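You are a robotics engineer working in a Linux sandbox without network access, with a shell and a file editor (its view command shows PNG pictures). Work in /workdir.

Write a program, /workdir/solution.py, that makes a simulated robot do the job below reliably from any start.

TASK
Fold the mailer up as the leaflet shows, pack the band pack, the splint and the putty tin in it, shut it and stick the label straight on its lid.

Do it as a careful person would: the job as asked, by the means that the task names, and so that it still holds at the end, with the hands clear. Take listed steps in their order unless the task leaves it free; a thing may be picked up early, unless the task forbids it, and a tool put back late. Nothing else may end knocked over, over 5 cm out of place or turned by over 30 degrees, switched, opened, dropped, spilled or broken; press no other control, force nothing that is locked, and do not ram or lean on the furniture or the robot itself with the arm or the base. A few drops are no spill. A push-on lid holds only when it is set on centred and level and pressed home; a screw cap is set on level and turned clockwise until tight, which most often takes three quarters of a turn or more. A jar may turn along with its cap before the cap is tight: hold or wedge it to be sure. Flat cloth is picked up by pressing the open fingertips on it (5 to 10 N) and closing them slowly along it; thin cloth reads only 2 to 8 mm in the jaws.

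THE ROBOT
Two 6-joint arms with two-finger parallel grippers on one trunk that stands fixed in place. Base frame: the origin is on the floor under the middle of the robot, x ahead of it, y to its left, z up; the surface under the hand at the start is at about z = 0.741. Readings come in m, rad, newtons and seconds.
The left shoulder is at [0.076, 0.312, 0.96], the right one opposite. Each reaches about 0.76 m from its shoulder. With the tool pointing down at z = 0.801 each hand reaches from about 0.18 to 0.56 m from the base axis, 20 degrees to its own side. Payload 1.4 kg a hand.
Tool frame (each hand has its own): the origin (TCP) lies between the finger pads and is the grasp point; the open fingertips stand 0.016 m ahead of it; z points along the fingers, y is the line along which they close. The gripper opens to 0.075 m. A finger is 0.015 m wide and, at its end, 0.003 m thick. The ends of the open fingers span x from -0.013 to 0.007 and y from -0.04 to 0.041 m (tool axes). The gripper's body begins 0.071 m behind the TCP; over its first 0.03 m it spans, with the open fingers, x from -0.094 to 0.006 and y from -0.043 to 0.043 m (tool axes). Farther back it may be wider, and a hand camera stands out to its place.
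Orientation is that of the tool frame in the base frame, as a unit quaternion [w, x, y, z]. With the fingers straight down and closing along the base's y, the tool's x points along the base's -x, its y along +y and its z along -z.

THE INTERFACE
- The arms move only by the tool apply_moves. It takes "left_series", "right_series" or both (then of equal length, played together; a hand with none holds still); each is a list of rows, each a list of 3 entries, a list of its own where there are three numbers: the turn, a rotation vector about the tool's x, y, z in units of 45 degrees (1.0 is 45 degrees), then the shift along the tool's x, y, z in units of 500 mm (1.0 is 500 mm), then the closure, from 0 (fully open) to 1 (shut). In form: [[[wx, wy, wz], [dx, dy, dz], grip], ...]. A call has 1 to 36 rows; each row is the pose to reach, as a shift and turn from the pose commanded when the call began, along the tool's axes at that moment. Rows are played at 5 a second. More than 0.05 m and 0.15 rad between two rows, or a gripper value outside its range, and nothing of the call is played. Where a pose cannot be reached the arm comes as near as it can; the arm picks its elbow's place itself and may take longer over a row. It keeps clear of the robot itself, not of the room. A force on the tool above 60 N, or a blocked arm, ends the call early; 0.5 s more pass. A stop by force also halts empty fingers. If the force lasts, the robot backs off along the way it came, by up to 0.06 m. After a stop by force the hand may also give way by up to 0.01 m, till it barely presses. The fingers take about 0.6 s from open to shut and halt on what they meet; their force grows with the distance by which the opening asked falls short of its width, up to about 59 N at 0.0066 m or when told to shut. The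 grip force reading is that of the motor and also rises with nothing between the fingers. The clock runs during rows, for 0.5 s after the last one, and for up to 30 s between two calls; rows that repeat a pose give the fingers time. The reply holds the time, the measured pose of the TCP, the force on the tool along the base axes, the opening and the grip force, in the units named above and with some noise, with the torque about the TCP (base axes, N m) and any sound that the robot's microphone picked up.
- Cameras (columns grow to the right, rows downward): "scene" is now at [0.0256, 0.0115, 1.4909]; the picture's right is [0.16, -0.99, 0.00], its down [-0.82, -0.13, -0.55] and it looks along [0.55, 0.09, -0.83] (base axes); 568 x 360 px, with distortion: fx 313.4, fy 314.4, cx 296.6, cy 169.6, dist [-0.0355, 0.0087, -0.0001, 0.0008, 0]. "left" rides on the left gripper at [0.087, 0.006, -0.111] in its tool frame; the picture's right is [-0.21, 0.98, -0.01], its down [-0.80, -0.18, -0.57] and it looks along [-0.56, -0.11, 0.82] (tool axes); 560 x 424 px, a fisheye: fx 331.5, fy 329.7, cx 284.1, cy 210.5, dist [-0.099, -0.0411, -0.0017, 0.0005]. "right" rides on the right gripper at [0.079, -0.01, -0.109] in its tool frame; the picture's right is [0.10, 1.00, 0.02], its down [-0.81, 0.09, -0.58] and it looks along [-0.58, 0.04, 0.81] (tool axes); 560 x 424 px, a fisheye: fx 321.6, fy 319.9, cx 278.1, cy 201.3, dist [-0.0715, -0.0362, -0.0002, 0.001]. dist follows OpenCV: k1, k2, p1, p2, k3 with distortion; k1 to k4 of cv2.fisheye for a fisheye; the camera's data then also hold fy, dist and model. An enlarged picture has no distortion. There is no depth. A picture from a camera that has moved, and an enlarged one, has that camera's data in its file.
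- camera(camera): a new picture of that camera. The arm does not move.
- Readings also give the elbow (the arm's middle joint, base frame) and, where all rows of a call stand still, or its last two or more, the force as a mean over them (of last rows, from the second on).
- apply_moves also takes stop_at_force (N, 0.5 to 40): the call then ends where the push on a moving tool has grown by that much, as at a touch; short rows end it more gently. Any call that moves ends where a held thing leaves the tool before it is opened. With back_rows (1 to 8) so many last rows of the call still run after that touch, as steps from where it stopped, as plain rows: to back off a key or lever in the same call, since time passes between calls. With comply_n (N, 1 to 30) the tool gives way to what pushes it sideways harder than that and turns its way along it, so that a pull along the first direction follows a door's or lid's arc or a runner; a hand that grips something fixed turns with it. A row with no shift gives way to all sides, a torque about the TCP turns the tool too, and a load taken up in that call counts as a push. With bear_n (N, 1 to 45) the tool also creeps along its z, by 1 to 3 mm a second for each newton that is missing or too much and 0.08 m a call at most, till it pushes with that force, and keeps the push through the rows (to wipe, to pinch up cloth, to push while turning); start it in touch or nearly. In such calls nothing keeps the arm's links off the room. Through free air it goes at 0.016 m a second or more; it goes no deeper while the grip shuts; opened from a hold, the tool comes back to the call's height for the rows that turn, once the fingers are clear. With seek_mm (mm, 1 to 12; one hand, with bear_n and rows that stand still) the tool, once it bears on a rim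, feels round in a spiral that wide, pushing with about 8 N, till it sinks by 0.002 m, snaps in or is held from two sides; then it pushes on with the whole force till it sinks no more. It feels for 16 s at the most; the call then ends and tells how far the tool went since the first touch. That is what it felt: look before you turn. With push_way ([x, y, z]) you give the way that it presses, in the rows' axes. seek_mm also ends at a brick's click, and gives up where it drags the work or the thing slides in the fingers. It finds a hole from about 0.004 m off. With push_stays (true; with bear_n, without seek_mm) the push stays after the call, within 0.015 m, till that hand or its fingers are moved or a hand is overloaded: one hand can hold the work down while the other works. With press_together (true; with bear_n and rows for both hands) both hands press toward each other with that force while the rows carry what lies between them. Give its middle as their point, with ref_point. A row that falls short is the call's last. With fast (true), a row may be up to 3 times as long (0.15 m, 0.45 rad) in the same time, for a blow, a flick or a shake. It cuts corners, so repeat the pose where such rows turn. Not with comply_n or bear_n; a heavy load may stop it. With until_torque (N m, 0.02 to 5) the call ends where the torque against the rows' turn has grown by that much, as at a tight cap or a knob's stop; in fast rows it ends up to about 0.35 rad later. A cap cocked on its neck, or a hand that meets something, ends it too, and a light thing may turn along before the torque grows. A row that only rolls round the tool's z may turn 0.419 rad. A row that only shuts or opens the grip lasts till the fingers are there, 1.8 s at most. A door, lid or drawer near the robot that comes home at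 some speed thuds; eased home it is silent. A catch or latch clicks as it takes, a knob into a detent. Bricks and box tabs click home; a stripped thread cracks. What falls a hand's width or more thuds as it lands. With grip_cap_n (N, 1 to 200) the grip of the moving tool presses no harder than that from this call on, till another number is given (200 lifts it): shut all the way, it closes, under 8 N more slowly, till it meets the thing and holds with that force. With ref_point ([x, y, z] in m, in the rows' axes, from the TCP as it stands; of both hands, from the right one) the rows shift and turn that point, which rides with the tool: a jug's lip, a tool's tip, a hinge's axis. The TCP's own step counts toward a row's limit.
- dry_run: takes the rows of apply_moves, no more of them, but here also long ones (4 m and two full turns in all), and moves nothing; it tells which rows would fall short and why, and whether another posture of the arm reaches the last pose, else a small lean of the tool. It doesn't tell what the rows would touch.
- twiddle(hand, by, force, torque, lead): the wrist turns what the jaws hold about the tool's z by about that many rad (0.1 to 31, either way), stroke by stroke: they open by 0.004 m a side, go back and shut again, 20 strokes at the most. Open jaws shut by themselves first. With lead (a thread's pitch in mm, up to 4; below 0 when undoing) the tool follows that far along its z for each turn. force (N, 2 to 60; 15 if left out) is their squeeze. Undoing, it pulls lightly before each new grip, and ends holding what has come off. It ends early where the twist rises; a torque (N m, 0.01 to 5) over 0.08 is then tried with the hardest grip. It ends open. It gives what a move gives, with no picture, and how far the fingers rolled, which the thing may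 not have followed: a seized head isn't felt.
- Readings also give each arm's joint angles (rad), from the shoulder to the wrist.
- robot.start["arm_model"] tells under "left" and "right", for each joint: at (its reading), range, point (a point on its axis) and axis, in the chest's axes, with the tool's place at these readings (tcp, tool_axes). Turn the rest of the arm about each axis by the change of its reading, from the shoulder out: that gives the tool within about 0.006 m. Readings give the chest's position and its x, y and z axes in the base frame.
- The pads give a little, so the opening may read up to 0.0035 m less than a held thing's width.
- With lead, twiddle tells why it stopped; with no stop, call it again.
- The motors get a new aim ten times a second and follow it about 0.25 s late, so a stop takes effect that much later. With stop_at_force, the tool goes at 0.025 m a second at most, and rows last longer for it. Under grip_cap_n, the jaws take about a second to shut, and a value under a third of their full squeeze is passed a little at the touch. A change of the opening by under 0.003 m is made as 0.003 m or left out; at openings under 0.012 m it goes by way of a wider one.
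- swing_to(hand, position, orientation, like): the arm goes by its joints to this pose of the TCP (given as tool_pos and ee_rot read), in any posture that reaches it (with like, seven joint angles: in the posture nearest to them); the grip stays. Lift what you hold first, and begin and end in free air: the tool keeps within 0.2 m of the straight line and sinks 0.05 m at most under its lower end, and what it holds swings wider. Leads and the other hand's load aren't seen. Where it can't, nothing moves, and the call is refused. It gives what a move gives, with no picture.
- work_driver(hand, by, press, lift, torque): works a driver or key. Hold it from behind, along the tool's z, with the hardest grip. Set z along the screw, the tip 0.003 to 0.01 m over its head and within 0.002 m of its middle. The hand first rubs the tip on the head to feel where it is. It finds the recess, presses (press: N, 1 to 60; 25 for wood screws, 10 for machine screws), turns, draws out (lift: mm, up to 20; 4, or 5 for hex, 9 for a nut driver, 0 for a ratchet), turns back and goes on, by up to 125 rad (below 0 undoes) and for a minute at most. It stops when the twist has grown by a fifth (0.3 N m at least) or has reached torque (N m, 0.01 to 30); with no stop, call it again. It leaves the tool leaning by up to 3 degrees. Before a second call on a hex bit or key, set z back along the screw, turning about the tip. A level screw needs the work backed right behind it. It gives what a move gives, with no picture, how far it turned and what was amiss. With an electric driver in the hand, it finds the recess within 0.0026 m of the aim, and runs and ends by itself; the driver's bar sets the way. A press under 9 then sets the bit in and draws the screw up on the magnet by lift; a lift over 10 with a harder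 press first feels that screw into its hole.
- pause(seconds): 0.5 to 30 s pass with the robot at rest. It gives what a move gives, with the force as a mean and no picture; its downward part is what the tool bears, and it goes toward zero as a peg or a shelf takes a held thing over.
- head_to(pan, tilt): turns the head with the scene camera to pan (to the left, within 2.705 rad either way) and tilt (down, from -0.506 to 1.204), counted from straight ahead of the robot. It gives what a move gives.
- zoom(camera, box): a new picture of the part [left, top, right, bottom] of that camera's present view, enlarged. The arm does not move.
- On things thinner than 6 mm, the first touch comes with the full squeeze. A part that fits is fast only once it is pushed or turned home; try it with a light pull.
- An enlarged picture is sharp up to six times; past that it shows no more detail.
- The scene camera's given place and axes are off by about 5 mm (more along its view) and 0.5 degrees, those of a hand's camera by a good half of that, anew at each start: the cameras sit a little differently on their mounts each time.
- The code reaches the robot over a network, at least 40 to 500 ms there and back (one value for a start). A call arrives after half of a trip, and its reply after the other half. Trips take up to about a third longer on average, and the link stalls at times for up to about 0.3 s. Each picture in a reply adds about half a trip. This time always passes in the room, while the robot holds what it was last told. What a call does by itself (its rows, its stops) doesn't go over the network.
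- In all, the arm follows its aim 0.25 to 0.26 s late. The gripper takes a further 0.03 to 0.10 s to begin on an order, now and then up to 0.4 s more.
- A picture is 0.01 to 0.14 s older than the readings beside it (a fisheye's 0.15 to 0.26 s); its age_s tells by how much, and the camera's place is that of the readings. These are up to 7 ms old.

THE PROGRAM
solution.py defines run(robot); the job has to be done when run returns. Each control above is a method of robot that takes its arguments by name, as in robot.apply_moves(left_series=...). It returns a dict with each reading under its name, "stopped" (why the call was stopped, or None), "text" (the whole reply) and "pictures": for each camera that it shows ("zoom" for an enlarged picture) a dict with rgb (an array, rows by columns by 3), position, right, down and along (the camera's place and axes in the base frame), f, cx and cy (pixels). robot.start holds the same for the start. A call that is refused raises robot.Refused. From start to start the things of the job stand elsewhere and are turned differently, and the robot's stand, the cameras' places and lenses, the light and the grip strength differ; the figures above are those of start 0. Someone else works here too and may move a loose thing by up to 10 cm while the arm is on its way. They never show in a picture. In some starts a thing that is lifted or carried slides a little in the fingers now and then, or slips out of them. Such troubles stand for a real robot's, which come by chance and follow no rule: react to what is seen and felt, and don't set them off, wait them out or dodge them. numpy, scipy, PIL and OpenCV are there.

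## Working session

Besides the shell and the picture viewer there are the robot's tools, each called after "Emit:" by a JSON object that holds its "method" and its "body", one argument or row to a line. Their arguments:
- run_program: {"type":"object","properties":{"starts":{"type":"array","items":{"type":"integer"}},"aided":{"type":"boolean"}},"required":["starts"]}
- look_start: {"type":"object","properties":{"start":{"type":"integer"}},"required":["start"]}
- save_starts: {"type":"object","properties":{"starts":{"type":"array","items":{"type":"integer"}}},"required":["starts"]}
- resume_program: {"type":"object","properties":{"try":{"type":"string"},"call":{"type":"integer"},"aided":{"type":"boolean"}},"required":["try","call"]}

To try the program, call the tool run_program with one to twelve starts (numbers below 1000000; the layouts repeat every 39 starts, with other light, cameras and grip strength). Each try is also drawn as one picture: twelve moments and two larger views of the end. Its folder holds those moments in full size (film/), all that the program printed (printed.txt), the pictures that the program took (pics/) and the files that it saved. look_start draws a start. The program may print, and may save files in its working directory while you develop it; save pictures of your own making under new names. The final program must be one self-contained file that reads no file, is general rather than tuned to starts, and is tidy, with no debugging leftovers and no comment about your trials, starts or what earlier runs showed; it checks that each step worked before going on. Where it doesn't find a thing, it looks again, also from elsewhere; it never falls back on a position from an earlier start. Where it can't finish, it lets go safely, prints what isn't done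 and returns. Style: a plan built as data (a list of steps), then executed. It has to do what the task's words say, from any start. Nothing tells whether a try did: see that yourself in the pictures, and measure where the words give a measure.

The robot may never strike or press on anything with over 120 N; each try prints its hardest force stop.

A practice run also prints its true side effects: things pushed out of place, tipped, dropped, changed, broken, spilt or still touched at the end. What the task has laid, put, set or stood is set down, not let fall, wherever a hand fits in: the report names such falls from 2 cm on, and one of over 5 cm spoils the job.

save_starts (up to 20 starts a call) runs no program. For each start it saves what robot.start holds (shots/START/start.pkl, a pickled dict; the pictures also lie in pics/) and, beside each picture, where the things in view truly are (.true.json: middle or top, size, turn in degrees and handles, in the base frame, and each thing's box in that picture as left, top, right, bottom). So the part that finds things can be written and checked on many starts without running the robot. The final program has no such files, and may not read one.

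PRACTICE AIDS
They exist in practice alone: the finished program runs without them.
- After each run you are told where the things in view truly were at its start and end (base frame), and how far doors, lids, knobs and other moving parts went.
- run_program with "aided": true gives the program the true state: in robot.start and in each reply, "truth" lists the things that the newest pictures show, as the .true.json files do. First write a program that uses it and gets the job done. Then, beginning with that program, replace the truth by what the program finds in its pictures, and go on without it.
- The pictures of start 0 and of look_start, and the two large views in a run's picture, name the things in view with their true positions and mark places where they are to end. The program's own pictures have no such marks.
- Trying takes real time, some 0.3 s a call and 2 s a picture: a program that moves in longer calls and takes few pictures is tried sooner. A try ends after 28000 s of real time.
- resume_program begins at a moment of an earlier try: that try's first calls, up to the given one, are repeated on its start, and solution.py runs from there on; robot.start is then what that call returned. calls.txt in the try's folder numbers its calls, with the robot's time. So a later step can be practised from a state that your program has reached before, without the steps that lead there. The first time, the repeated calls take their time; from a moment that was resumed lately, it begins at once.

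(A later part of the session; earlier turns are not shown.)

```bash
cd /workdir && cat > src/fold.py <<'E'


# ---------------------------------------------------------------- folding

FLAPS = tuple(PANELS)[1:]


def prising(hinge, out, radius, top, angles, follow=0.0):
    """Touches that raise a flat flap: the tips land beside its edge, push on it and take it up by friction.

    Gives the touches and the speed of the way to each.
    """
    hinge, out = np.array([*hinge, 0.0]), np.asarray(out, float)
    crease = np.cross(out, EZ)

    def touch(angle, reach, push=0.0, up=0.0, height=0.0, raised=None):
        way = rot(crease * angle * DEG) @ out
        lean = rot(crease * follow * angle * DEG)
        like = both(near(1, lean @ rot(-crease * 3 * DEG) @ out, 12, True), near(2, -lean @ EZ, 30))
        return Touch(hinge + way * reach + EZ * height, EZ, angles(angle if raised is None else raised),
                     up * EZ - push * rot(crease * 0.6 * angle * DEG) @ out, like, FLAPS)

    beside, against = radius + 7.5, radius + 1
    steps = [(touch(0, beside, height=18), 0.1), (touch(0, beside), 0.06), (touch(0, beside, 0, -3), 0.06),
             (touch(0, beside, 0, -1), 0.08), (touch(0, against - 2, 0, -1), 0.08), (touch(0, against, 10, -2), 0.08),
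             (touch(0, against, 10, 0), 0.02)]
    steps += [(touch(a, against, 10, min(2, a / 5)), min(0.025, 0.008 + a / 2500)) for a in np.linspace(0, top, 6)[1:]]
    steps += [(touch(top - 10, against, raised=top), 0.1)]
    return steps
E
python3 - <<'E'
s=open('src/work.py').read()
s=s.replace('''    def stroke(self, hand, touches, poses, speed=0.07):
        return self.rig.move({hand: self.pushed(hand, touches, poses)}, speed)''','''    def stroke(self, hand, touches, poses):
        return self.rig.move({hand: self.pushed(hand, touches, poses)}, [touch.speed for touch in touches])''')
s=s.replace("force=20, like=None):","force=(0, 0, -20), like=None):").replace("force=-force * EZ, like","force=force, like")
s=s.replace("self.rig.move({hand: [T, pushing(hand, T, -force * EZ)]})","self.rig.move({hand: [T, pushing(hand, T, -5 * EZ)] + self.pushed(hand, [touch], [T])}, [0.07, 0.1, 0.2])")
open('src/work.py','w').write(s)
s=open('src/motion.py').read()
s=s.replace("without=(), closure=1.0):\n        self.point","without=(), closure=1.0,\n                 speed=0.07):\n        self.speed = speed\n        self.point")
s=s.replace("for goals in zip(*paths.values()):","for goals, pace in zip(zip(*paths.values()), np.broadcast_to(speed, len(next(iter(paths.values()))))):").replace("gaps / [speed, spin]","gaps / [pace, spin]")
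open('src/motion.py','w').write(s)
s=open('src/fold.py').read()
s=s[:s.index("    beside, against")].replace("raised=None):","raised=None, speed=0.08):").replace("like, FLAPS)","like, FLAPS, speed=speed)").replace('''friction.

    Gives the touches and the speed of the way to each.
    """''','friction."""')+'''    beside, against = radius + 7.5, radius + 1
    return ([touch(0, beside, height=18), touch(0, beside), touch(0, beside, 0, -3), touch(0, beside, 0, -1),
             touch(0, against - 2, 0, -1), touch(0, against, 10, -2), touch(0, against, 10, 0, speed=0.02)]
            + [touch(a, against, 10, min(2, a / 5), speed=0.008 + a / 2500) for a in np.linspace(0, top, 6)[1:]]
            + [touch(top - 10, against, raised=top)])
'''
open('src/fold.py','w').write(s)
E
sed -i 's#src/work.py#src/work.py src/fold.py#' b.sh
cat >> exp/dev.py <<'E'
FAKE=False
def parts(b,h,ts,P,cuts,tag,shots=(),at=(0,0,30),w=100):
    cuts=[1]+[c for c in cuts if c<len(ts)]+[len(ts)]
    for a,c in zip(cuts,cuts[1:]):
        b.stroke(h,ts[a:c],P[a:c]);state(b,f'{tag} {c} want{ts[c-1].point*1000}',h)
        if c in shots or (c==len(ts) and -1 in shots): shot(b,at,w)
E
cat > exp/e11.py <<'E'
def run(robot):
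    b=stored_bench(robot);rig=b.rig;h='left';s=-1
    for k in range(2):
        sync(b)
        ts=prising((s*117,61.5),EY,59.5,48,lambda a:{'back':a},0.4)
        ts+=[Touch((s*150,125,28),EZ,{'back':20},without=FLAPS)]
        P=b.plan(h,ts);show(b,P[::4])
        if k==0: b.hold('right',(-60,-20),ts,P,force=(0,3,-24),like=near(2,[-0.5,0.2,-1],40));state(b,'held','right')
        b.travel(h,P[0]);parts(b,h,ts,P,(6,9,12),'prise',(12,),(-80,100,30),70)
        if TRUE_ANGLES['back']>8 or FAKE: break
    else: return
    if FAKE: TRUE_ANGLES['back']=16
    sync(b)
    def lk(a): return both(near(2,[-s*0.7,-0.45*min(1,max(0,(a-20)/40)),-0.7],25),near(0,[-s*0.7,0,0.7],60))
    wo=('left wing','left back ear')
    ts=[Touch((s*155,132,25),like=lk(0),without=wo),Touch((s*125,128,3),EZ,like=lk(0),without=wo),Touch((s*96,124,3),EZ,like=lk(0),without=FLAPS)]
    ts+=[on_panel('back',s*88,122,{'back':a},like=lk(a),without=FLAPS if a<70 else wo,speed=0.04) for a in (15,30,45,60,75,90,105)]
    ts+=[on_panel('back',s*x,124,{'back':a},like=lk(a),without=FLAPS) for a,x in ((80,92),(55,100),(45,175))]
    P=b.plan(h,ts);show(b,P[::3])
    b.rig.move({h:[P[0]]});parts(b,h,ts,P,(3,5,7,10),'sweep',(3,7,10,-1),(-60,80,60),90)
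E
sh b.sh e11; N=100 python3 tools/fake.py 12
```

```text
175.   106.8   44.6]: l tip[-175.   110.3   41.1] F[0.7 0.  0.4] o0  M[450, 119, 736] -84 t0 | B~16
 cpu 0.2985398769378662
```

Emit:
{"method": "run_program", "body": {
  "starts": [12],
  "aided": true
}}

```text
start 12: the program ran to its end; ended at 46 s after 24 calls; force stops 0; side effects: kit box is still touched; picture: runs/021_start12/film.png
truly, at the start (base frame, m): mailer middle [0.45, 0.119, 0.736], turned -84.0 degrees; band pack middle [0.473, -0.23, 0.743], turned -16.0 degrees; mailer inside top [0.454, 0.119, 0.737], turned -84.0 degrees; splint middle [0.573, 0.466, 0.744], turned 74.0 degrees; putty tin middle [0.482, 0.424, 0.743], turned 27.0 degrees; label middle [0.66, -0.149, 0.809], turned -109.0 degrees; mailer right front ear middle [0.372, -0.017, 0.736], turned to -0.0 degrees (shut 90.0, open 0.0); mailer right wall top middle [0.468, -0.05, 0.736], turned to 0.0 degrees (shut 90.0, open 0.0); mailer right inner wall middle [0.472, -0.084, 0.736], turned to 0.0 degrees (shut 90.0, open 0.0); mailer right outer wall middle [0.464, -0.015, 0.736], turned to 0.0 degrees (shut 90.0, open 0.0); mailer front wall middle [0.358, 0.109, 0.736], turned to 0.0 degrees (shut 90.0, open 0.0); mailer right back ear middle [0.555, 0.002, 0.736], turned to 0.0 degrees (shut 90.0, open 0.0); mailer back wall middle [0.543, 0.129, 0.736], turned to -0.0 degrees (shut 90.0, open 0.0); mailer left front ear middle [0.346, 0.236, 0.736], turned to -0.0 degrees (shut 90.0, open 0.0); mailer left inner wall middle [0.429, 0.322, 0.736], turned to 0.0 degrees (shut 90.0, open 0.0); mailer right lid wing middle [0.647, 0.024, 0.736], turned to 0.0 degrees (shut 90.0, open 0.0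)
truly, at the end (base frame, m): mailer middle [0.445, 0.119, 0.736], turned -79.0 degrees; band pack middle [0.473, -0.23, 0.743], turned -16.0 degrees; mailer inside top [0.449, 0.12, 0.737], turned -79.0 degrees; splint middle [0.573, 0.466, 0.744], turned 74.0 degrees; putty tin middle [0.482, 0.424, 0.743], turned 27.0 degrees; label middle [0.66, -0.149, 0.809], turned -109.0 degrees; mailer left back ear middle [0.506, 0.262, 0.751], turned to 1.1 degrees (shut 90.0, open 0.0); mailer front wall middle [0.354, 0.101, 0.736], turned to 0.1 degrees (shut 90.0, open 0.0); mailer left lid wing middle [0.591, 0.266, 0.792], turned to -9.3 degrees (shut 90.0, open 0.0); mailer left outer wall middle [0.418, 0.252, 0.736], turned to 0.0 degrees (shut 90.0, open 0.0); mailer left front ear middle [0.33, 0.226, 0.736], turned to 0.0 degrees (shut 90.0, open 0.0); mailer left wall top middle [0.411, 0.286, 0.736], turned to -0.0 degrees (shut 90.0, open 0.0); mailer back wall middle [0.533, 0.137, 0.751], turned to 29.0 degrees (shut 90.0, open 0.0); mailer left inner wall middle [0.405, 0.32, 0.736], turned to -0.0 degrees (shut 90.0, open 0.0); mailer right outer wall middle [0.472, -0.013, 0.736], turned to 0.0 degrees (shut 90.0, open 0.0); mailer right front ear middle [0.381, -0.024, 0.736], turned to 0.0 degrees (shut 90.0, open 0.0)
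truly, parts that move: mailer right front ear turns from 90 (shut) to 0 (open) degrees: -0 at the start, -0 to -0 on the way, 0 at the end; mailer right wall top turns from 90 (shut) to 0 (open) degrees: 0 at the start, 0 to 0 on the way, 0 at the end; mailer right inner wall turns from 90 (shut) to 0 (open) degrees: 0 at the start, 0 to 0 on the way, 0 at the end; mailer right outer wall turns from 90 (shut) to 0 (open) degrees: 0 at the start, 0 to 0.1 on the way, 0 at the end; mailer front wall turns from 90 (shut) to 0 (open) degrees: 0 at the start, 0 to 0.1 on the way, 0.1 at the end; mailer right back ear turns from 90 (shut) to 0 (open) degrees: 0 at the start, 0 to 0 on the way, 0 at the end; mailer back wall turns from 90 (shut) to 0 (open) degrees: -0 at the start, -0 to 74 on the way, 29 at the end; mailer left front ear turns from 90 (shut) to 0 (open) degrees: -0 at the start, -0 to -0 on the way, 0 at the end
```

```bash
cd /workdir && W=300 sh l.sh 3 0.8
```

```text
   plan z+0+0-9 x+9+0+0; z+0+0-9 x+9+0+0; z+0+0-9 x+9+0+0; z+0+2-9 x+9+0+0;
[5s] held: r tip[-50.1 -23.1  -1.5] F[ 1.9 -4.5 23.1] o0  M[450, 119, 736] -84 t0 | 
[12s] prise 6 want[-117.  122.    0.]: l tip[-117.9  119.3    1. ] F[-0.4 14.   4.3] o0  M[450, 119, 736] -84 t0 | 
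[15s] prise 9 want[-117.   118.6   19.9]: l tip[-117.7  117.9   11.8] F[-0.7 11.1 -2.4] o0  M[450, 119, 736] -84 t0 | B=10 Lbe=1
[17s] prise 12 want[-117.  102.   45.]: l tip[-125.8   16.7   11.3] F[-0.3  4.  -1.9] o0  M[445, 119, 736] -80 t0 | B=2
[20s] prise 14 want[-150.  125.   28.]: l tip[-150.2  126.6   31.5] F[ 0.3 -4.3 -0.1] o0  M[445, 119, 736] -80 t0 | B=2
   plan z+0+0-9 x+9+0+0; z+0+0-9 x+9+0+0; z+0+0-9 x+9+0+0; z+0+2-9 x+9+0+0;
[24s] prise 6 want[-117.  122.    0.]: l tip[-118.9  118.4    0.8] F[-0.9  9.9  3.9] o0  M[445, 119, 736] -80 t0 | B=2
[28s] prise 9 want[-117.   118.6   19.9]: l tip[-118.5  117.5   13.6] F[ 0.7 14.4 -2.7] o0  M[445, 119, 736] -80 t0 | B=12 Lbe=1
[30s] prise 12 want[-117.  102.   45.]: l tip[-120.7  101.9   39.2] F[ 0.1 12.5 -0.3] o0  M[444, 119, 736] -79 t0 | B=37 Lbe=14
[33s] prise 14 want[-150.  125.   28.]: l tip[-150.4  126.6   31.5] F[ 1.5  2.  -0.1] o0  M[444, 119, 736] -79 t0 | B=9 lid=-2
   plan z+4+0-8 x+8+0+4; z+4+0-8 x+8+0+4; z+6-2-6 x+7+1+6; z+6-2-6 x+7+1+6; z+5+0-7 x+7+0+5;
[36s] sweep 3 want[-96. 124.   3.]: l tip[-102.3  125.7    4.7] F[-3.7  4.3  0. ] o0  M[444, 119, 736] -79 t0 | B=9 lid=-2
[38s] sweep 5 want[-88.  114.6  30.5]: l tip[-101.7  123.5   15.5] F[-0.2  4.2 -1.3] o0  M[444, 119, 736] -79 t0 | B=19 Lbe=-1 Lw=-3 lid=-2
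[40s] sweep 7 want[-88.   93.   53.1]: l tip[-101.3  114.9   31. ] F[-2.4  8.1 -1.5] o0  M[444, 119, 736] -79 t0 | B=33 Lbe=-2 Lw=-9 lid=-2
[43s] sweep 10 want[-88.   47.3  60.3]: l tip[-101.8   80.    57. ] F[-3.2  8.4 -1.7] o0  M[444, 119, 736] -79 t0 | B=74 Lbe=4 Lw=-25 lid=-3
[46s] sweep 13 want[-175.   106.8   44.6]: l tip[-173.1  108.8   38.9] F[ 1.3 -2.3 -0.1] o0  M[445, 119, 736] -79 t0 | B=29 Lbe=1 Lw=-9 lid~-3
```

```bash
cd /workdir && python3 - <<'E'
s=open('src/motion.py').read()
a=s.index('class Touch:');b=s.index('def near(')
s=s[:a]+'''@dataclass
class Stop:
    """A station of a stroke: the tool poses that would do there, in the work's frame, and what each costs."""

    poses: np.ndarray
    costs: np.ndarray
    angles: dict = field(default_factory=dict)  # the mailer's creases by then
    force: tuple = (0, 0, 0)  # to push with
    without: tuple = ()  # what may be brushed
    closure: float = 1.0
    speed: float = 0.07  # of the way to it
    grasps: np.ndarray = None  # for each pose, the tool's turn on what it holds


def closure_for(opening):
    return 1 - opening * MM / FULL_OPENING


def touch(point, normal=None, like=None, finger=None, turns=TURNS, **more):
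    """A stop with the fingertips at a point (mm), lying on a surface with this normal.

    like gives each orientation a cost. Of open fingers, the one that lies toward finger is meant.
    """
    costs = like(turns) if like else np.zeros(len(turns))
    turns, costs = turns[np.isfinite(costs)], costs[np.isfinite(costs)]
    place, thickness = np.asarray(point) * MM - turns @ TIP, 2.5 * MM
    if finger is not None:
        thickness /= 2
        half = (1 - more["closure"]) * FULL_OPENING / 2 + thickness
        place -= turns[:, :, 1] * (half * np.sign(turns[:, :, 1] @ finger))[:, None]
    if normal is not None:
        place += np.outer(np.abs(normal @ turns) @ [8 * MM, thickness, 0], normal)
    return Stop(pose(turns, place), costs, **more)


'''+s[b:]
a=s.index('def plan_stroke');b=s.index('# ---------------------------------------------------------------- moving')
s=s[:a]+'''def plan_stroke(frame, stops, rooms):
    """A pose for each stop, such that the arm stays in reach, keeps clear and turns little; with their cost."""
    trail, total, last, last_grasps = [], None, None, None
    for stop, room in zip(stops, rooms):
        T = frame @ stop.poses
        q, reach = solve_arm(room.hand, T)
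        cost = stop.costs + 0.1 * q[:, 4] ** 4
        if np.any(stop.force):
            pushed = pushing(room.hand, T, frame[:3, :3] @ stop.force)
            reach = np.minimum(reach, solve_arm(room.hand, pushed)[1])
            cost += (gap(T, pushed)[0] / 0.12) ** 2
        cost += np.where(reach > 0.04, (np.maximum(0, 0.3 - reach) / 0.2) ** 2, np.inf)
        kept = np.flatnonzero(np.isfinite(cost))
        before = np.zeros(len(kept), int)
        if last is not None and len(kept):
            cosine = (T[kept, :3, :3].reshape(-1, 9) @ last.reshape(-1, 9).T - 1) / 2
            ways = np.where(cosine > math.cos(42 * DEG), 8 * (1 - cosine) + total, np.inf)
            if stop.grasps is not None and last_grasps is not None:
                ways += np.abs(stop.grasps[kept, None] - last_grasps) * (1e3 if stop.closure == 1 else 1)
            cost[kept] += ways.min(1)
            before, kept = ways.argmin(1)[np.isfinite(cost[kept])], kept[np.isfinite(cost[kept])]
        gaps = room.clearance(T[kept], stop.closure, touching=True) if len(kept) else np.zeros(0)
        cost = cost[kept] + (np.maximum(0, 0.014 - gaps) / 0.006) ** 2
        best = [k for k in np.argsort(cost)[:500] if gaps[k] > 0]
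        if not best:
            lack = "no room" if len(kept) else "no reach"
            raise Trouble(f"the {room.hand} hand has {lack} at stop {len(trail)} of its stroke")
        total, chosen = cost[best], kept[best]
        last, last_grasps = T[chosen, :3, :3], None if stop.grasps is None else stop.grasps[chosen]
        trail.append((T[chosen], before[best]))
    poses, k = [], 0
    for T, before in reversed(trail):
        poses.append(T[k])
        k = before[k]
    return np.array(poses[::-1]), float(total[0])


'''+s[b:]
open('src/motion.py','w').write(s)
s=open('src/core.py').read()
s=s.replace("import math\n","import math\nfrom dataclasses import dataclass, field\n",1)
open('src/core.py','w').write(s)
s=open('src/work.py').read()
s=s[:s.index("    def plan(")]+'''    def plan(self, hand, stops, other=None):
        rooms = (self.room(hand, stop.angles, stop.without, other) for stop in stops)
        return plan_stroke(self.mailer, stops, rooms)[0]

    def travel(self, hand, goal, closure=1.0):
        """Takes a hand through free air to a pose."""
        arm = self.arms[hand]
        joints = self.room(hand).route(arm.aim, goal, min(closure, arm.closure), self.random)
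        if not self.rig.follow(hand, joints, closure):
            raise Trouble(f"the {hand} hand was stopped on its way")

    def pushed(self, hand, stops, poses):
        return [(pushing(hand, T, self.mailer[:3, :3] @ stop.force), stop.closure) for stop, T in zip(stops, poses)]

    def stroke(self, hand, stops, poses, spin=0.62):
        return self.rig.move({hand: self.pushed(hand, stops, poses)}, [stop.speed for stop in stops], spin)

    def tip(self, hand):
        """Where the fingertips are in the mailer's frame, in mm."""
        return apply(inverse(self.mailer) @ self.arms[hand].at, TIP) / MM

    def hold(self, hand, spot, stops=(), poses=None, force=(0, 0, -20), like=None):
        """Pins the mailer down at a spot with shut fingertips, clear of the other hand's coming stroke."""
        room = self.room(hand, other=poses)
        room.points = np.vstack([room.points] + [apply(self.mailer, raised_points({**self.angles, **stop.angles}))
                                                 for stop in stops])
        room.points = room.points[np.unique((room.points / 0.01).round(), axis=0, return_index=True)[1]]
        stop = touch((*spot, 3), EZ, like or near(2, (-0.3 * SIDE[hand], 0.2, -1), 60), force=force)
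        T = plan_stroke(self.mailer, [stop], [room])[0][0]
        self.travel(hand, pose(None, 0.02 * EZ) @ T)
        self.rig.move({hand: [T, pushing(hand, T, -5 * EZ)] + self.pushed(hand, [stop], [T])}, [0.07, 0.1, 0.2])

    def let_go(self, hand, rise=0.02):
        T = self.arms[hand].at
        self.rig.move({hand: [T, pose(None, rise * EZ) @ T]}, 0.2)


def on_panel(name, x, y, angles, off=0, **more):
    """A stop with the fingertips on a panel's outside, at a place of the flat blank (mm), or so far off it."""
    place = folded(angles)[name]
    return touch(apply(place, np.array([x, y, -off]) * MM) / MM, -place[:3, 2], angles=angles, **more)


def astride(name, x, y, angles, bends, ways, **more):
    """A stop with a finger on each face of a panel and the tips at a place of the flat blank (mm).

    bends: what the panel's own crease may be; ways: where the tool may point, in degrees from the blank's x.
    """
    ways = np.asarray(ways, float) * DEG
    turns = np.array([axes(z, s * np.cross(EZ, z)) for s in (1, -1) for z in rot(np.outer(ways, EZ)) @ EX])
    flat = pose(turns, np.array([x, y, 1.5]) * MM - turns @ TIP)
    poses = np.vstack([folded({**angles, name: bend})[name] @ flat for bend in bends])
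    costs = np.repeat(((np.array(bends) - np.mean(bends)) / 40) ** 2, len(flat))
    return Stop(poses, costs, angles, grasps=np.tile(np.concatenate([ways, ways + 10]), len(bends)),
                **{"without": (name,), **more})
'''
open('src/work.py','w').write(s)
E
cat > src/fold.py <<'E'


# ---------------------------------------------------------------- folding

FLAPS = tuple(PANELS)[1:]
SCOOP = closure_for(36)
FORK = closure_for(4.5)


def prising(hinge, out, radius, top=48):
    """Stops that raise a flat flap: a finger lands beside its edge, pushes on it and takes it up by friction."""
    hinge, crease = np.array([*hinge, 0.0]), np.cross(out, EZ)

    def stop(angle, reach, push=0.0, up=0.0, height=0.0, lean=14, speed=0.08):
        upright = rot(-crease * lean * DEG)
        return touch(hinge + rot(crease * angle * DEG) @ out * reach + EZ * height, EZ,
                     both(near(1, upright @ out, 11, True), near(2, -upright @ EZ, 30)), out, closure=SCOOP,
                     force=up * EZ - push * rot(crease * 0.6 * angle * DEG) @ out, without=FLAPS, speed=speed)

    beside = radius + 6.5
    return ([stop(0, beside, height=18), stop(0, beside), stop(0, beside, 0, -3), stop(0, beside, 0, -1),
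             stop(0, radius - 3, 0, -1), stop(0, radius - 1, 9, -2), stop(0, radius - 1, 9, 0, speed=0.02)]
            + [stop(a, radius, 9, min(2, a / 5), speed=0.008 + a / 2500) for a in np.linspace(0, top, 6)[1:]]
            + [stop(top - 10, radius + 2), stop(top - 20, radius + 14, lean=24)])


def scooping(hinge, out, radius, top=45):
    """Stops that slip the lower finger under a flap that stands a little off the table, and raise the flap."""
    hinge, crease = np.array([*hinge, 0.0]), np.cross(out, EZ)
    upright = rot(-crease * 50 * DEG)
    like = both(near(1, upright @ out, 14, True), near(2, -upright @ EZ, 35))
    return [touch(hinge + rot(crease * angle * DEG) @ out * reach + 2 * EZ, EZ, like, out, closure=SCOOP,
                  without=FLAPS, speed=0.05)
            for angle, reach in ((20, radius + 16), (0, radius + 10), (0, radius - 14), (top / 2, radius - 20))]


def wall_turning(hand, wall, over):
    """Stops that turn the front or back wall over by its ear, which lies between the fingers as in a fork."""
    s, t = SIDE[hand], 1 if wall == "back" else -1
    ways = [90 + s * (90 + t * slant) for slant in range(-30, 80, 10)]

    def stop(angle, x=128, y=92, closure=FORK):
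        bend = 45 * math.cos(angle * DEG)
        bends = [b for b in bend + np.arange(-24, 25, 8) if b * (90 - angle) >= 0]
        return astride(f"{hand} {wall} ear", s * x, t * y, {wall: angle}, bends, ways, closure=closure, speed=0.05)

    return [stop(0, closure=closure_for(14))] + [stop(a) for a in np.linspace(0, over, 11)]
E
cat > exp/e12.py <<'E'
def run(robot):
    b=stored_bench(robot);rig=b.rig;h='left';s=-1
    for wall,t in (('back',1),('front',-1)):
        sync(b)
        ts=prising((s*100,t*87),s*EX,57);n1=len(ts)
        ts+=scooping((s*100,t*87),s*EX,57);n2=len(ts)
        ts+=wall_turning(h,wall,150)
        P=b.plan(h,ts);show(b,P[[0,n1,*range(n2,len(ts),2)]])
        b.hold('right',(20,t*30),ts[:n2],P[:n2],force=(-4,0,-22));state(b,'held','right')
        b.travel(h,P[0],SCOOP);parts(b,h,ts[:n2+2],P[:n2+2],(6,12,n1,n1+3,n2),'prise',(-1,),(-100,t*90,30),60)
        if wall=='back': b.let_go('right');b.hold('right',(195,30),ts,P)
        k=n2+1
        parts(b,h,ts[k:],P[k:],(3,5,7,9),'turn',(5,-1),(-60,t*30,40),90)
        rig.wait(5);state(b,'dwell',h)
        parts(b,h,ts[:k+5:-1],P[:k+5:-1],(),'back')
        rig.grip(h,closure_for(30));state(b,'open',h)
        rig.move({h:[b.arms[h].aim@pose(None,[0,0,-0.06])]});state(b,'out',h);shot(b)
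        b.let_go('right')
        if FAKE: TRUE_ANGLES[wall]=87
E
sh b.sh e12; N=700 python3 tools/fake.py 12; grep plan tmp/log.txt;  N=100 python3 tools/fake.py 0; grep plan tmp/log.txt
```

```text
 cpu 0.07561969757080078
 cpu 0.07673144340515137Traceback (most recent call last):
  File "/workdir/tools/fake.py", line 29, in <module>
    try: S.run(Fake(int(sys.argv[1])))
         ~~~~~^^^^^^^^^^^^^^^^^^^^^^^^
  File "/workdir/solution.py", line 894, in run
    P=b.plan(h,ts);show(b,P[[0,n1,*range(n2,len(ts),2)]])
  File "/workdir/solution.py", line 717, in plan
    return plan_stroke(self.mailer, stops, rooms)[0]
           ~~~~~~~~~~~^^^^^^^^^^^^^^^^^^^^^^^^^^^
  File "/workdir/solution.py", line 539, in plan_stroke
    raise Trouble(f"the {room.hand} hand has {lack} at stop {len(trail)} of its stroke")
solution.Trouble: the left hand has no room at stop 25 of its stroke
Traceback (most recent call last):
  File "/workdir/tools/fake.py", line 29, in <module>
    try: S.run(Fake(int(sys.argv[1])))
         ~~~~~^^^^^^^^^^^^^^^^^^^^^^^^
  File "/workdir/solution.py", line 894, in run
    P=b.plan(h,ts);show(b,P[[0,n1,*range(n2,len(ts),2)]])
  File "/workdir/solution.py", line 717, in plan
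    return plan_stroke(self.mailer, stops, rooms)[0]
           ~~~~~~~~~~~^^^^^^^^^^^^^^^^^^^^^^^^^^^
  File "/workdir/solution.py", line 539, in plan_stroke
    raise Trouble(f"the {room.hand} hand has {lack} at stop {len(trail)} of its stroke")
solution.Trouble: the left hand has no room at stop 26 of its stroke
```

```bash
cd /workdir && ls && wc -l src/*.py exp/*.py tools/*.py && cat b.sh l.sh && cat src/core.py src/blank.py
```

```text
__pycache__
b.sh
exp
l.sh
old
pics
runs
shots
solution.py
src
start0
tmp
tools
   71 src/blank.py
  250 src/core.py
   47 src/fold.py
  364 src/motion.py
   84 src/work.py
   69 exp/dev.py
   37 exp/e1.py
   31 exp/e10.py
   20 exp/e11.py
   19 exp/e12.py
   20 exp/e2.py
   36 exp/e3.py
   32 exp/e4.py
   19 exp/e5.py
   33 exp/e6.py
   29 exp/e7.py
   17 exp/e8.py
   35 exp/e9.py
    1 exp/stored.py
   61 tools/cal1.py
   27 tools/cal2.py
   56 tools/cal3.py
   20 tools/cal4.py
   15 tools/dry.py
   30 tools/fake.py
   29 tools/geo.py
   21 tools/kin0.py
   21 tools/lay.py
   16 tools/mont.py
   14 tools/rect0.py
   12 tools/sil.py
   15 tools/top.py
   11 tools/v1.py
 1562 total
cd /workdir; cat src/core.py src/blank.py src/motion.py src/work.py src/fold.py exp/stored.py exp/dev.py exp/$1.py > solution.py; python3 -m py_compile solution.py
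cd /workdir; d=$(ls -d runs/* | tail -1); cut -c1-${W:-220} $d/log.txt | tail -n ${N:-200}; python3 tools/mont.py tmp/m.jpg ${1:-3} ${2:-1} $(ls $d/pics/*zoom.png | tail -n ${3:-12}) 2>/dev/null
import math
from dataclasses import dataclass, field

import cv2
import numpy as np
from scipy.optimize import least_squares
from scipy.sparse.csgraph import dijkstra
from scipy.spatial.transform import Rotation

MM = 0.001
DEG = math.pi / 180
EX, EY, EZ = np.eye(3)
HANDS = ("left", "right")
OTHER = {"left": "right", "right": "left"}
SIDE = {"left": -1, "right": 1}


class Trouble(Exception):
    """Something that did not work."""


# ---------------------------------------------------------------- geometry
# Poses are 4 x 4 matrices. Most functions also take stacks of them.

def unit(v):
    v = np.asarray(v, float)
    return v / (np.linalg.norm(v, axis=-1, keepdims=True) + 1e-12)


def rot(vector):
    return Rotation.from_rotvec(np.array(vector, float)).as_matrix()


def rotvec(matrix):
    return Rotation.from_matrix(np.array(matrix)).as_rotvec()


def pose(turn=None, place=(0, 0, 0)):
    turn, place = np.eye(3) if turn is None else turn, np.asarray(place, float)
    T = np.zeros(np.broadcast_shapes(turn.shape[:-2], place.shape[:-1]) + (4, 4))
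    T[..., :3, :3], T[..., :3, 3], T[..., 3, 3] = turn, place, 1
    return T


def level(x, y, z, yaw):
    return pose(rot(EZ * yaw), (x, y, z))


def yaw_of(T):
    return math.atan2(T[1, 0], T[0, 0])


def inverse(T):
    back = np.swapaxes(T[..., :3, :3], -1, -2)
    return pose(back, -(back @ T[..., :3, 3:])[..., 0])


def apply(T, points):
    """Points taken through a pose; a stack of poses gives a stack of point sets."""
    points = np.asarray(points, float)
    shift = T[..., None, :3, 3] if T.ndim > 2 and points.ndim > 1 else T[..., :3, 3]
    return points @ np.swapaxes(T[..., :3, :3], -1, -2) + shift


def axes(z, x):
    """The turn whose z axis is z and whose x axis is as near x as it can be."""
    z = unit(z)
    x = unit(np.asarray(x, float) - z * np.dot(x, z))
    return np.column_stack([x, np.cross(z, x), z])


def about(point, vector):
    """A turn by a rotation vector about a line through a point."""
    R = rot(vector)
    return pose(R, point - R @ np.asarray(point, float))


def blend(A, B, share):
    share = np.asarray(share, float)[..., None]
    turn = rotvec(A[:3, :3].T @ B[:3, :3])
    return pose(A[:3, :3] @ rot(turn * share), A[:3, 3] + (B[:3, 3] - A[:3, 3]) * share)


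def gap(A, B):
    """Distance and angle between poses."""
    cosine = (np.sum(A[..., :3, :3] * B[..., :3, :3], axis=(-1, -2)) - 1) / 2
    return np.linalg.norm(A[..., :3, 3] - B[..., :3, 3], axis=-1), np.arccos(np.clip(cosine, -1, 1))


def wrap(angle, period=2 * math.pi):
    return (angle + period / 2) % period - period / 2


def along_outline(corners, step):
    """Points on a closed outline, and the outline's direction at each."""
    points, ways = [], []
    for a, b in zip(corners, np.roll(corners, -1, 0)):
        count = max(1, round(np.linalg.norm(b - a) / step))
        points.append(a + np.outer((np.arange(count) + 0.5) / count, b - a))
        ways.append(np.tile(unit(b - a), (count, 1)))
    return np.vstack(points), np.vstack(ways)


# ---------------------------------------------------------------- arms
# Joint vectors: base yaw, shoulder, elbow, wrist pitch, wrist yaw, roll, with the same signs for both arms.

ARM_BASE = {"left": np.array([0.06, 0.3, 0.96]), "right": np.array([0.06, -0.3, 0.96])}
LINKS = np.array([[0.02, 0, 0], [0, 0, 0.264], [0.245, 0, 0.06], [0.074, 0, 0], [0, 0, 0], [0.1663, 0, -0.044]])
JOINT_AXES = np.array([EZ, EY, EY, EY, -EZ, EX])
JOINT_SKEWS = np.array([np.cross(np.eye(3), axis) for axis in JOINT_AXES])
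FLANGE = np.array([[0.0, 0, 1], [0, 1, 0], [-1, 0, 0]])
JOINT_LOW = np.array([-2.5, -1.535, -1.535, -1.535, -1.535, -2.059])
JOINT_HIGH = np.array([2.5, 2.059, 1.483, 1.535, 1.535, 2.059])
JOINT_STIFFNESS = np.array([80.0, 80, 80, 10, 10, 10])
TIP = np.array([-1, 0, 16]) * MM


def reading_from_joints(hand, q):
    s = SIDE[hand]
    return [float(v) for v in (s * q[0], q[1], 0, q[2] + math.pi / 2, q[3], s * q[4] + math.pi / 2, s * q[5])]


def forward(hand, q):
    """The tool's pose, and a point on each joint's axis with that axis."""
    q = np.asarray(q, float)
    R, p = np.broadcast_to(np.eye(3), q.shape[:-1] + (3, 3)), np.broadcast_to(ARM_BASE[hand], q.shape[:-1] + (3,))
    points, lines = [], []
    for j, skew in enumerate(JOINT_SKEWS):
        points.append(p)
        lines.append(R @ JOINT_AXES[j])
        angle = q[..., j, None, None]
        R = R @ (np.eye(3) + np.sin(angle) * skew + (1 - np.cos(angle)) * (skew @ skew))
        p = p + R @ LINKS[j]
    return pose(R @ FLANGE, p), np.stack(points, -2), np.stack(lines, -2)


def joint_room(q):
    return np.minimum(q - JOINT_LOW, JOINT_HIGH - q).min(-1)


def solve_arm(hand, T):
    """Joints for a tool pose, elbow up, and their least distance from a limit (below 0: out of reach)."""
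    F = T[..., :3, :3] @ FLANGE.T
    x, y, z = np.moveaxis(T[..., :3, 3] - F @ LINKS[5] - ARM_BASE[hand], -1, 0)
    yaw = np.arctan2(y, x)
    c, s = np.cos(yaw)[..., None], np.sin(yaw)[..., None]
    ahead, across = c * F[..., 0, :] + s * F[..., 1, :], c * F[..., 1, :] - s * F[..., 0, :]
    side = -np.arcsin(np.clip(across[..., 0], -1, 1))
    pitch = np.arctan2(-F[..., 2, 0], ahead[..., 0])
    roll = np.arctan2(-across[..., 2], across[..., 1])
    r = np.hypot(x, y) - LINKS[0, 0] - LINKS[3, 0] * np.cos(pitch)
    h = z + LINKS[3, 0] * np.sin(pitch)
    upper, fore, span = LINKS[1, 2], math.hypot(LINKS[2, 0], LINKS[2, 2]), np.hypot(r, h)
    bend = np.arccos(np.clip((span ** 2 - upper ** 2 - fore ** 2) / (2 * upper * fore), -1, 1))
    shoulder = np.arctan2(r, h) - np.arctan2(fore * np.sin(bend), upper + fore * np.cos(bend))
    elbow = bend - math.atan2(LINKS[2, 0], LINKS[2, 2])
    q = np.stack([yaw, shoulder, elbow, wrap(pitch - shoulder - elbow), side, roll], -1)
    return q, np.minimum(joint_room(q), 8 * (upper + fore - 0.005 - span))


def pushing(hand, T, force):
    """The pose to ask of the soft joints so that the fingertips, stopped at T, push with this force."""
    q = solve_arm(hand, T)[0]
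    _, points, lines = forward(hand, q)
    levers = np.cross(lines, apply(T, TIP)[..., None, :] - points)
    return forward(hand, q + (levers @ np.asarray(force, float)[..., None])[..., 0] / JOINT_STIFFNESS)[0]


def gravity_torques(hand, q):
    T, points, lines = forward(hand, q)
    middles = np.concatenate([(points[..., 1:4, :] + points[..., 2:5, :]) / 2, points[..., 4:5, :],
                              apply(T, [-0.044, 0, -0.095])[..., None, :]], -2)
    weights = -9.81 * np.triu(np.tile([1.24, 0.85, 0.46, 0.35, 0.6], (6, 1)), -1)
    moments = weights @ middles - weights.sum(1)[:, None] * points
    return lines[..., 0] * moments[..., 1] - lines[..., 1] * moments[..., 0]


# ---------------------------------------------------------------- cameras

class View:
    """A picture with its camera's lens and place."""

    def __init__(self, data):
        self.rgb = np.asarray(data["rgb"])
        u, _, vt = np.linalg.svd(np.column_stack([data["right"], data["down"], data["along"]]))
        self.given = pose(u @ vt, data["position"])
        self.pose = self.given
        self.focal = np.array([data["f"], data.get("fy", data["f"])], float)
        self.centre = np.array([data["cx"], data["cy"]], float)
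        self.model = data.get("model")
        self.dist = np.asarray(data.get("dist", np.zeros(5)), float)
        self.size = np.array(self.rgb.shape[1::-1])

    def project(self, points, place=None):
        T = self.pose if place is None else place
        c = (np.asarray(points, float) - T[:3, 3]) @ T[:3, :3]
        k = self.dist
        if self.model == "fisheye":
            r = np.hypot(c[..., 0], c[..., 1]) + 1e-12
            t = np.minimum(np.arctan2(r, c[..., 2]), 1.25)
            t2 = t * t
            xy = c[..., :2] * (t * (1 + t2 * (k[0] + t2 * (k[1] + t2 * (k[2] + t2 * k[3])))) / r)[..., None]
        else:
            xy = c[..., :2] / np.maximum(c[..., 2:], 1e-3)
            if self.model:
                x, y = xy[..., 0], xy[..., 1]
                r2 = np.minimum(x * x + y * y, 3.0)
                g = 1 + r2 * (k[0] + r2 * (k[1] + r2 * k[4]))
                xy = np.stack([x * g + 2 * k[2] * x * y + k[3] * (r2 + 2 * x * x),
                               y * g + 2 * k[3] * x * y + k[2] * (r2 + 2 * y * y)], -1)
        return xy * self.focal + self.centre

    def rays(self, pixels):
        xy = (np.asarray(pixels, float) - self.centre) / self.focal
        k = self.dist
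        if self.model == "fisheye":
            d = np.linalg.norm(xy, axis=-1, keepdims=True) + 1e-12
            t = np.linspace(0, 1.2, 240)
            t = np.interp(d, t * (1 + k[0] * t ** 2 + k[1] * t ** 4 + k[2] * t ** 6 + k[3] * t ** 8), t)
            c = np.concatenate([xy / d * np.sin(t), np.cos(t)], -1)
        else:
            if self.model:
                xy = cv2.undistortPoints(xy.reshape(-1, 1, 2), np.eye(3), k).reshape(xy.shape)
            c = np.concatenate([xy, np.ones_like(xy[..., :1])], -1)
            c /= np.linalg.norm(c, axis=-1, keepdims=True)
        return c @ self.pose[:3, :3].T

    def on_plane(self, pixels, height):
        d, o = self.rays(pixels), self.pose[:3, 3]
        return o + d * ((height - o[2]) / np.minimum(d[..., 2:], -1e-3))

    def inside(self, pixels, border=2):
        return np.all((pixels >= border) & (pixels <= self.size - 1 - border), axis=-1)


def sample(image, pixels):
    """Values of an image at a grid of fractional pixels."""
    pixels = np.asarray(pixels, np.float32)
    return cv2.remap(image, pixels[..., 0], pixels[..., 1], cv2.INTER_LINEAR, borderMode=cv2.BORDER_REPLICATE)


def read_pose(reply, hand):
    w, x, y, z = reply[hand + "_ee_rot"]
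    return pose(Rotation.from_quat([x, y, z, w]).as_matrix(), reply[hand + "_tool_pos"])


def quaternion(T):
    x, y, z, w = Rotation.from_matrix(T[:3, :3]).as_quat()
    return [float(w), float(x), float(y), float(z)]


# ---------------------------------------------------------------- the mailer
# Its frame: origin under the middle of its floor, x to its right, y toward its lid, z up.

CARD = 3 * MM


def _both_sides(half):
    return half + [(-x, y) for x, y in reversed(half) if x]


def _panels():
    """name: (parent, point on the crease, axis that folds it up, outline), for the flat blank in mm."""
    ear = [(100, 65), (153.5, 65), (157, 68.5), (157, 106), (132.5, 119.5), (100, 122)]
    panels = {
        "floor": (None, (0, 0), (1, 0), _both_sides([(103.2, -61.5), (103.2, 61.5)])),
        "front": ("floor", (0, -61.5), (-1, 0),
                  _both_sides([(0, -114), (7.5, -117), (10.5, -124.5), (100, -124.5), (100, -61.5)])),
        "back": ("floor", (0, 61.5), (1, 0), _both_sides([(100, 61.5), (100, 124.5)])),
        "lid": ("back", (0, 124.5), (1, 0), _both_sides([(92.2, 124.5), (92.2, 244)])),
        "tuck": ("lid", (0, 244), (1, 0),
                 _both_sides([(87.3, 244), (87.3, 278), (84.5, 289), (76.5, 297), (65.5, 300)])),
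    }
    side = {
        "front ear": ("front", 100, [(x, -y) for x, y in reversed(ear)]),
        "back ear": ("back", 100, ear),
        "outer": ("floor", 103.2, [(103.2, -61.5), (166.4, -62.3), (166.4, 62.3), (103.2, 61.5)]),
        "top": ("outer", 166.4, [(166.4, -58), (173.1, -58), (173.1, 58), (166.4, 58)]),
        "inner": ("top", 173.1, [(173.1, -58), (233.7, -55.5), (233.7, 55.5), (173.1, 58)]),
        "wing": ("lid", 92.2, [(92.2, 126.5), (99, 127), (110, 131.5), (128, 148), (145.7, 176.5),
                               (145.7, 217.5), (92.2, 236.5)]),
    }
    for hand, s in (("left", -1), ("right", 1)):
        for name, (parent, crease, outline) in side.items():
            panels[f"{hand} {name}"] = (f"{hand} {parent}" if parent in side else parent, (s * crease, 0),
                                        (0, -s), [(s * x, y) for x, y in outline[::s]])
    return {name: (parent, np.array([*point, 1.5]) * MM, np.array([*axis, 0.0]),
                   np.array([(x, y, 1.5) for x, y in outline]) * MM)
            for name, (parent, point, axis, outline) in panels.items()}


PANELS = _panels()


def folded(angles):
    """For each panel, the motion that takes it from the flat blank to where these creases (degrees) put it."""
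    places = {None: np.eye(4)}
    for name, (parent, point, axis, _) in PANELS.items():
        angle = angles.get(name, 0.0)
        places[name] = places[parent] @ about(point, axis * angle * DEG) if angle else places[parent]
    return places



def _cover(outline):
    """Points spread over a panel."""
    low, high = outline.min(0), outline.max(0)
    grid = [(x, y, low[2]) for x in np.arange(low[0] + 0.012, high[0], 0.016)
            for y in np.arange(low[1] + 0.012, high[1], 0.016)
            if cv2.pointPolygonTest(outline[:, :2].astype(np.float32), (x, y), True) > 0.005]
    return np.vstack([outline, along_outline(outline, 0.01)[0], np.reshape(grid, (-1, 3))])


PANEL_POINTS = {name: _cover(panel[3]) for name, panel in PANELS.items()}


def raised_points(angles, without=()):
    """Points of the panels that stand off the table."""
    places = folded(angles)
    points = np.vstack([apply(places[name], PANEL_POINTS[name]) for name in PANELS if name not in without])
    return points[points[:, 2] > 5 * MM]
```

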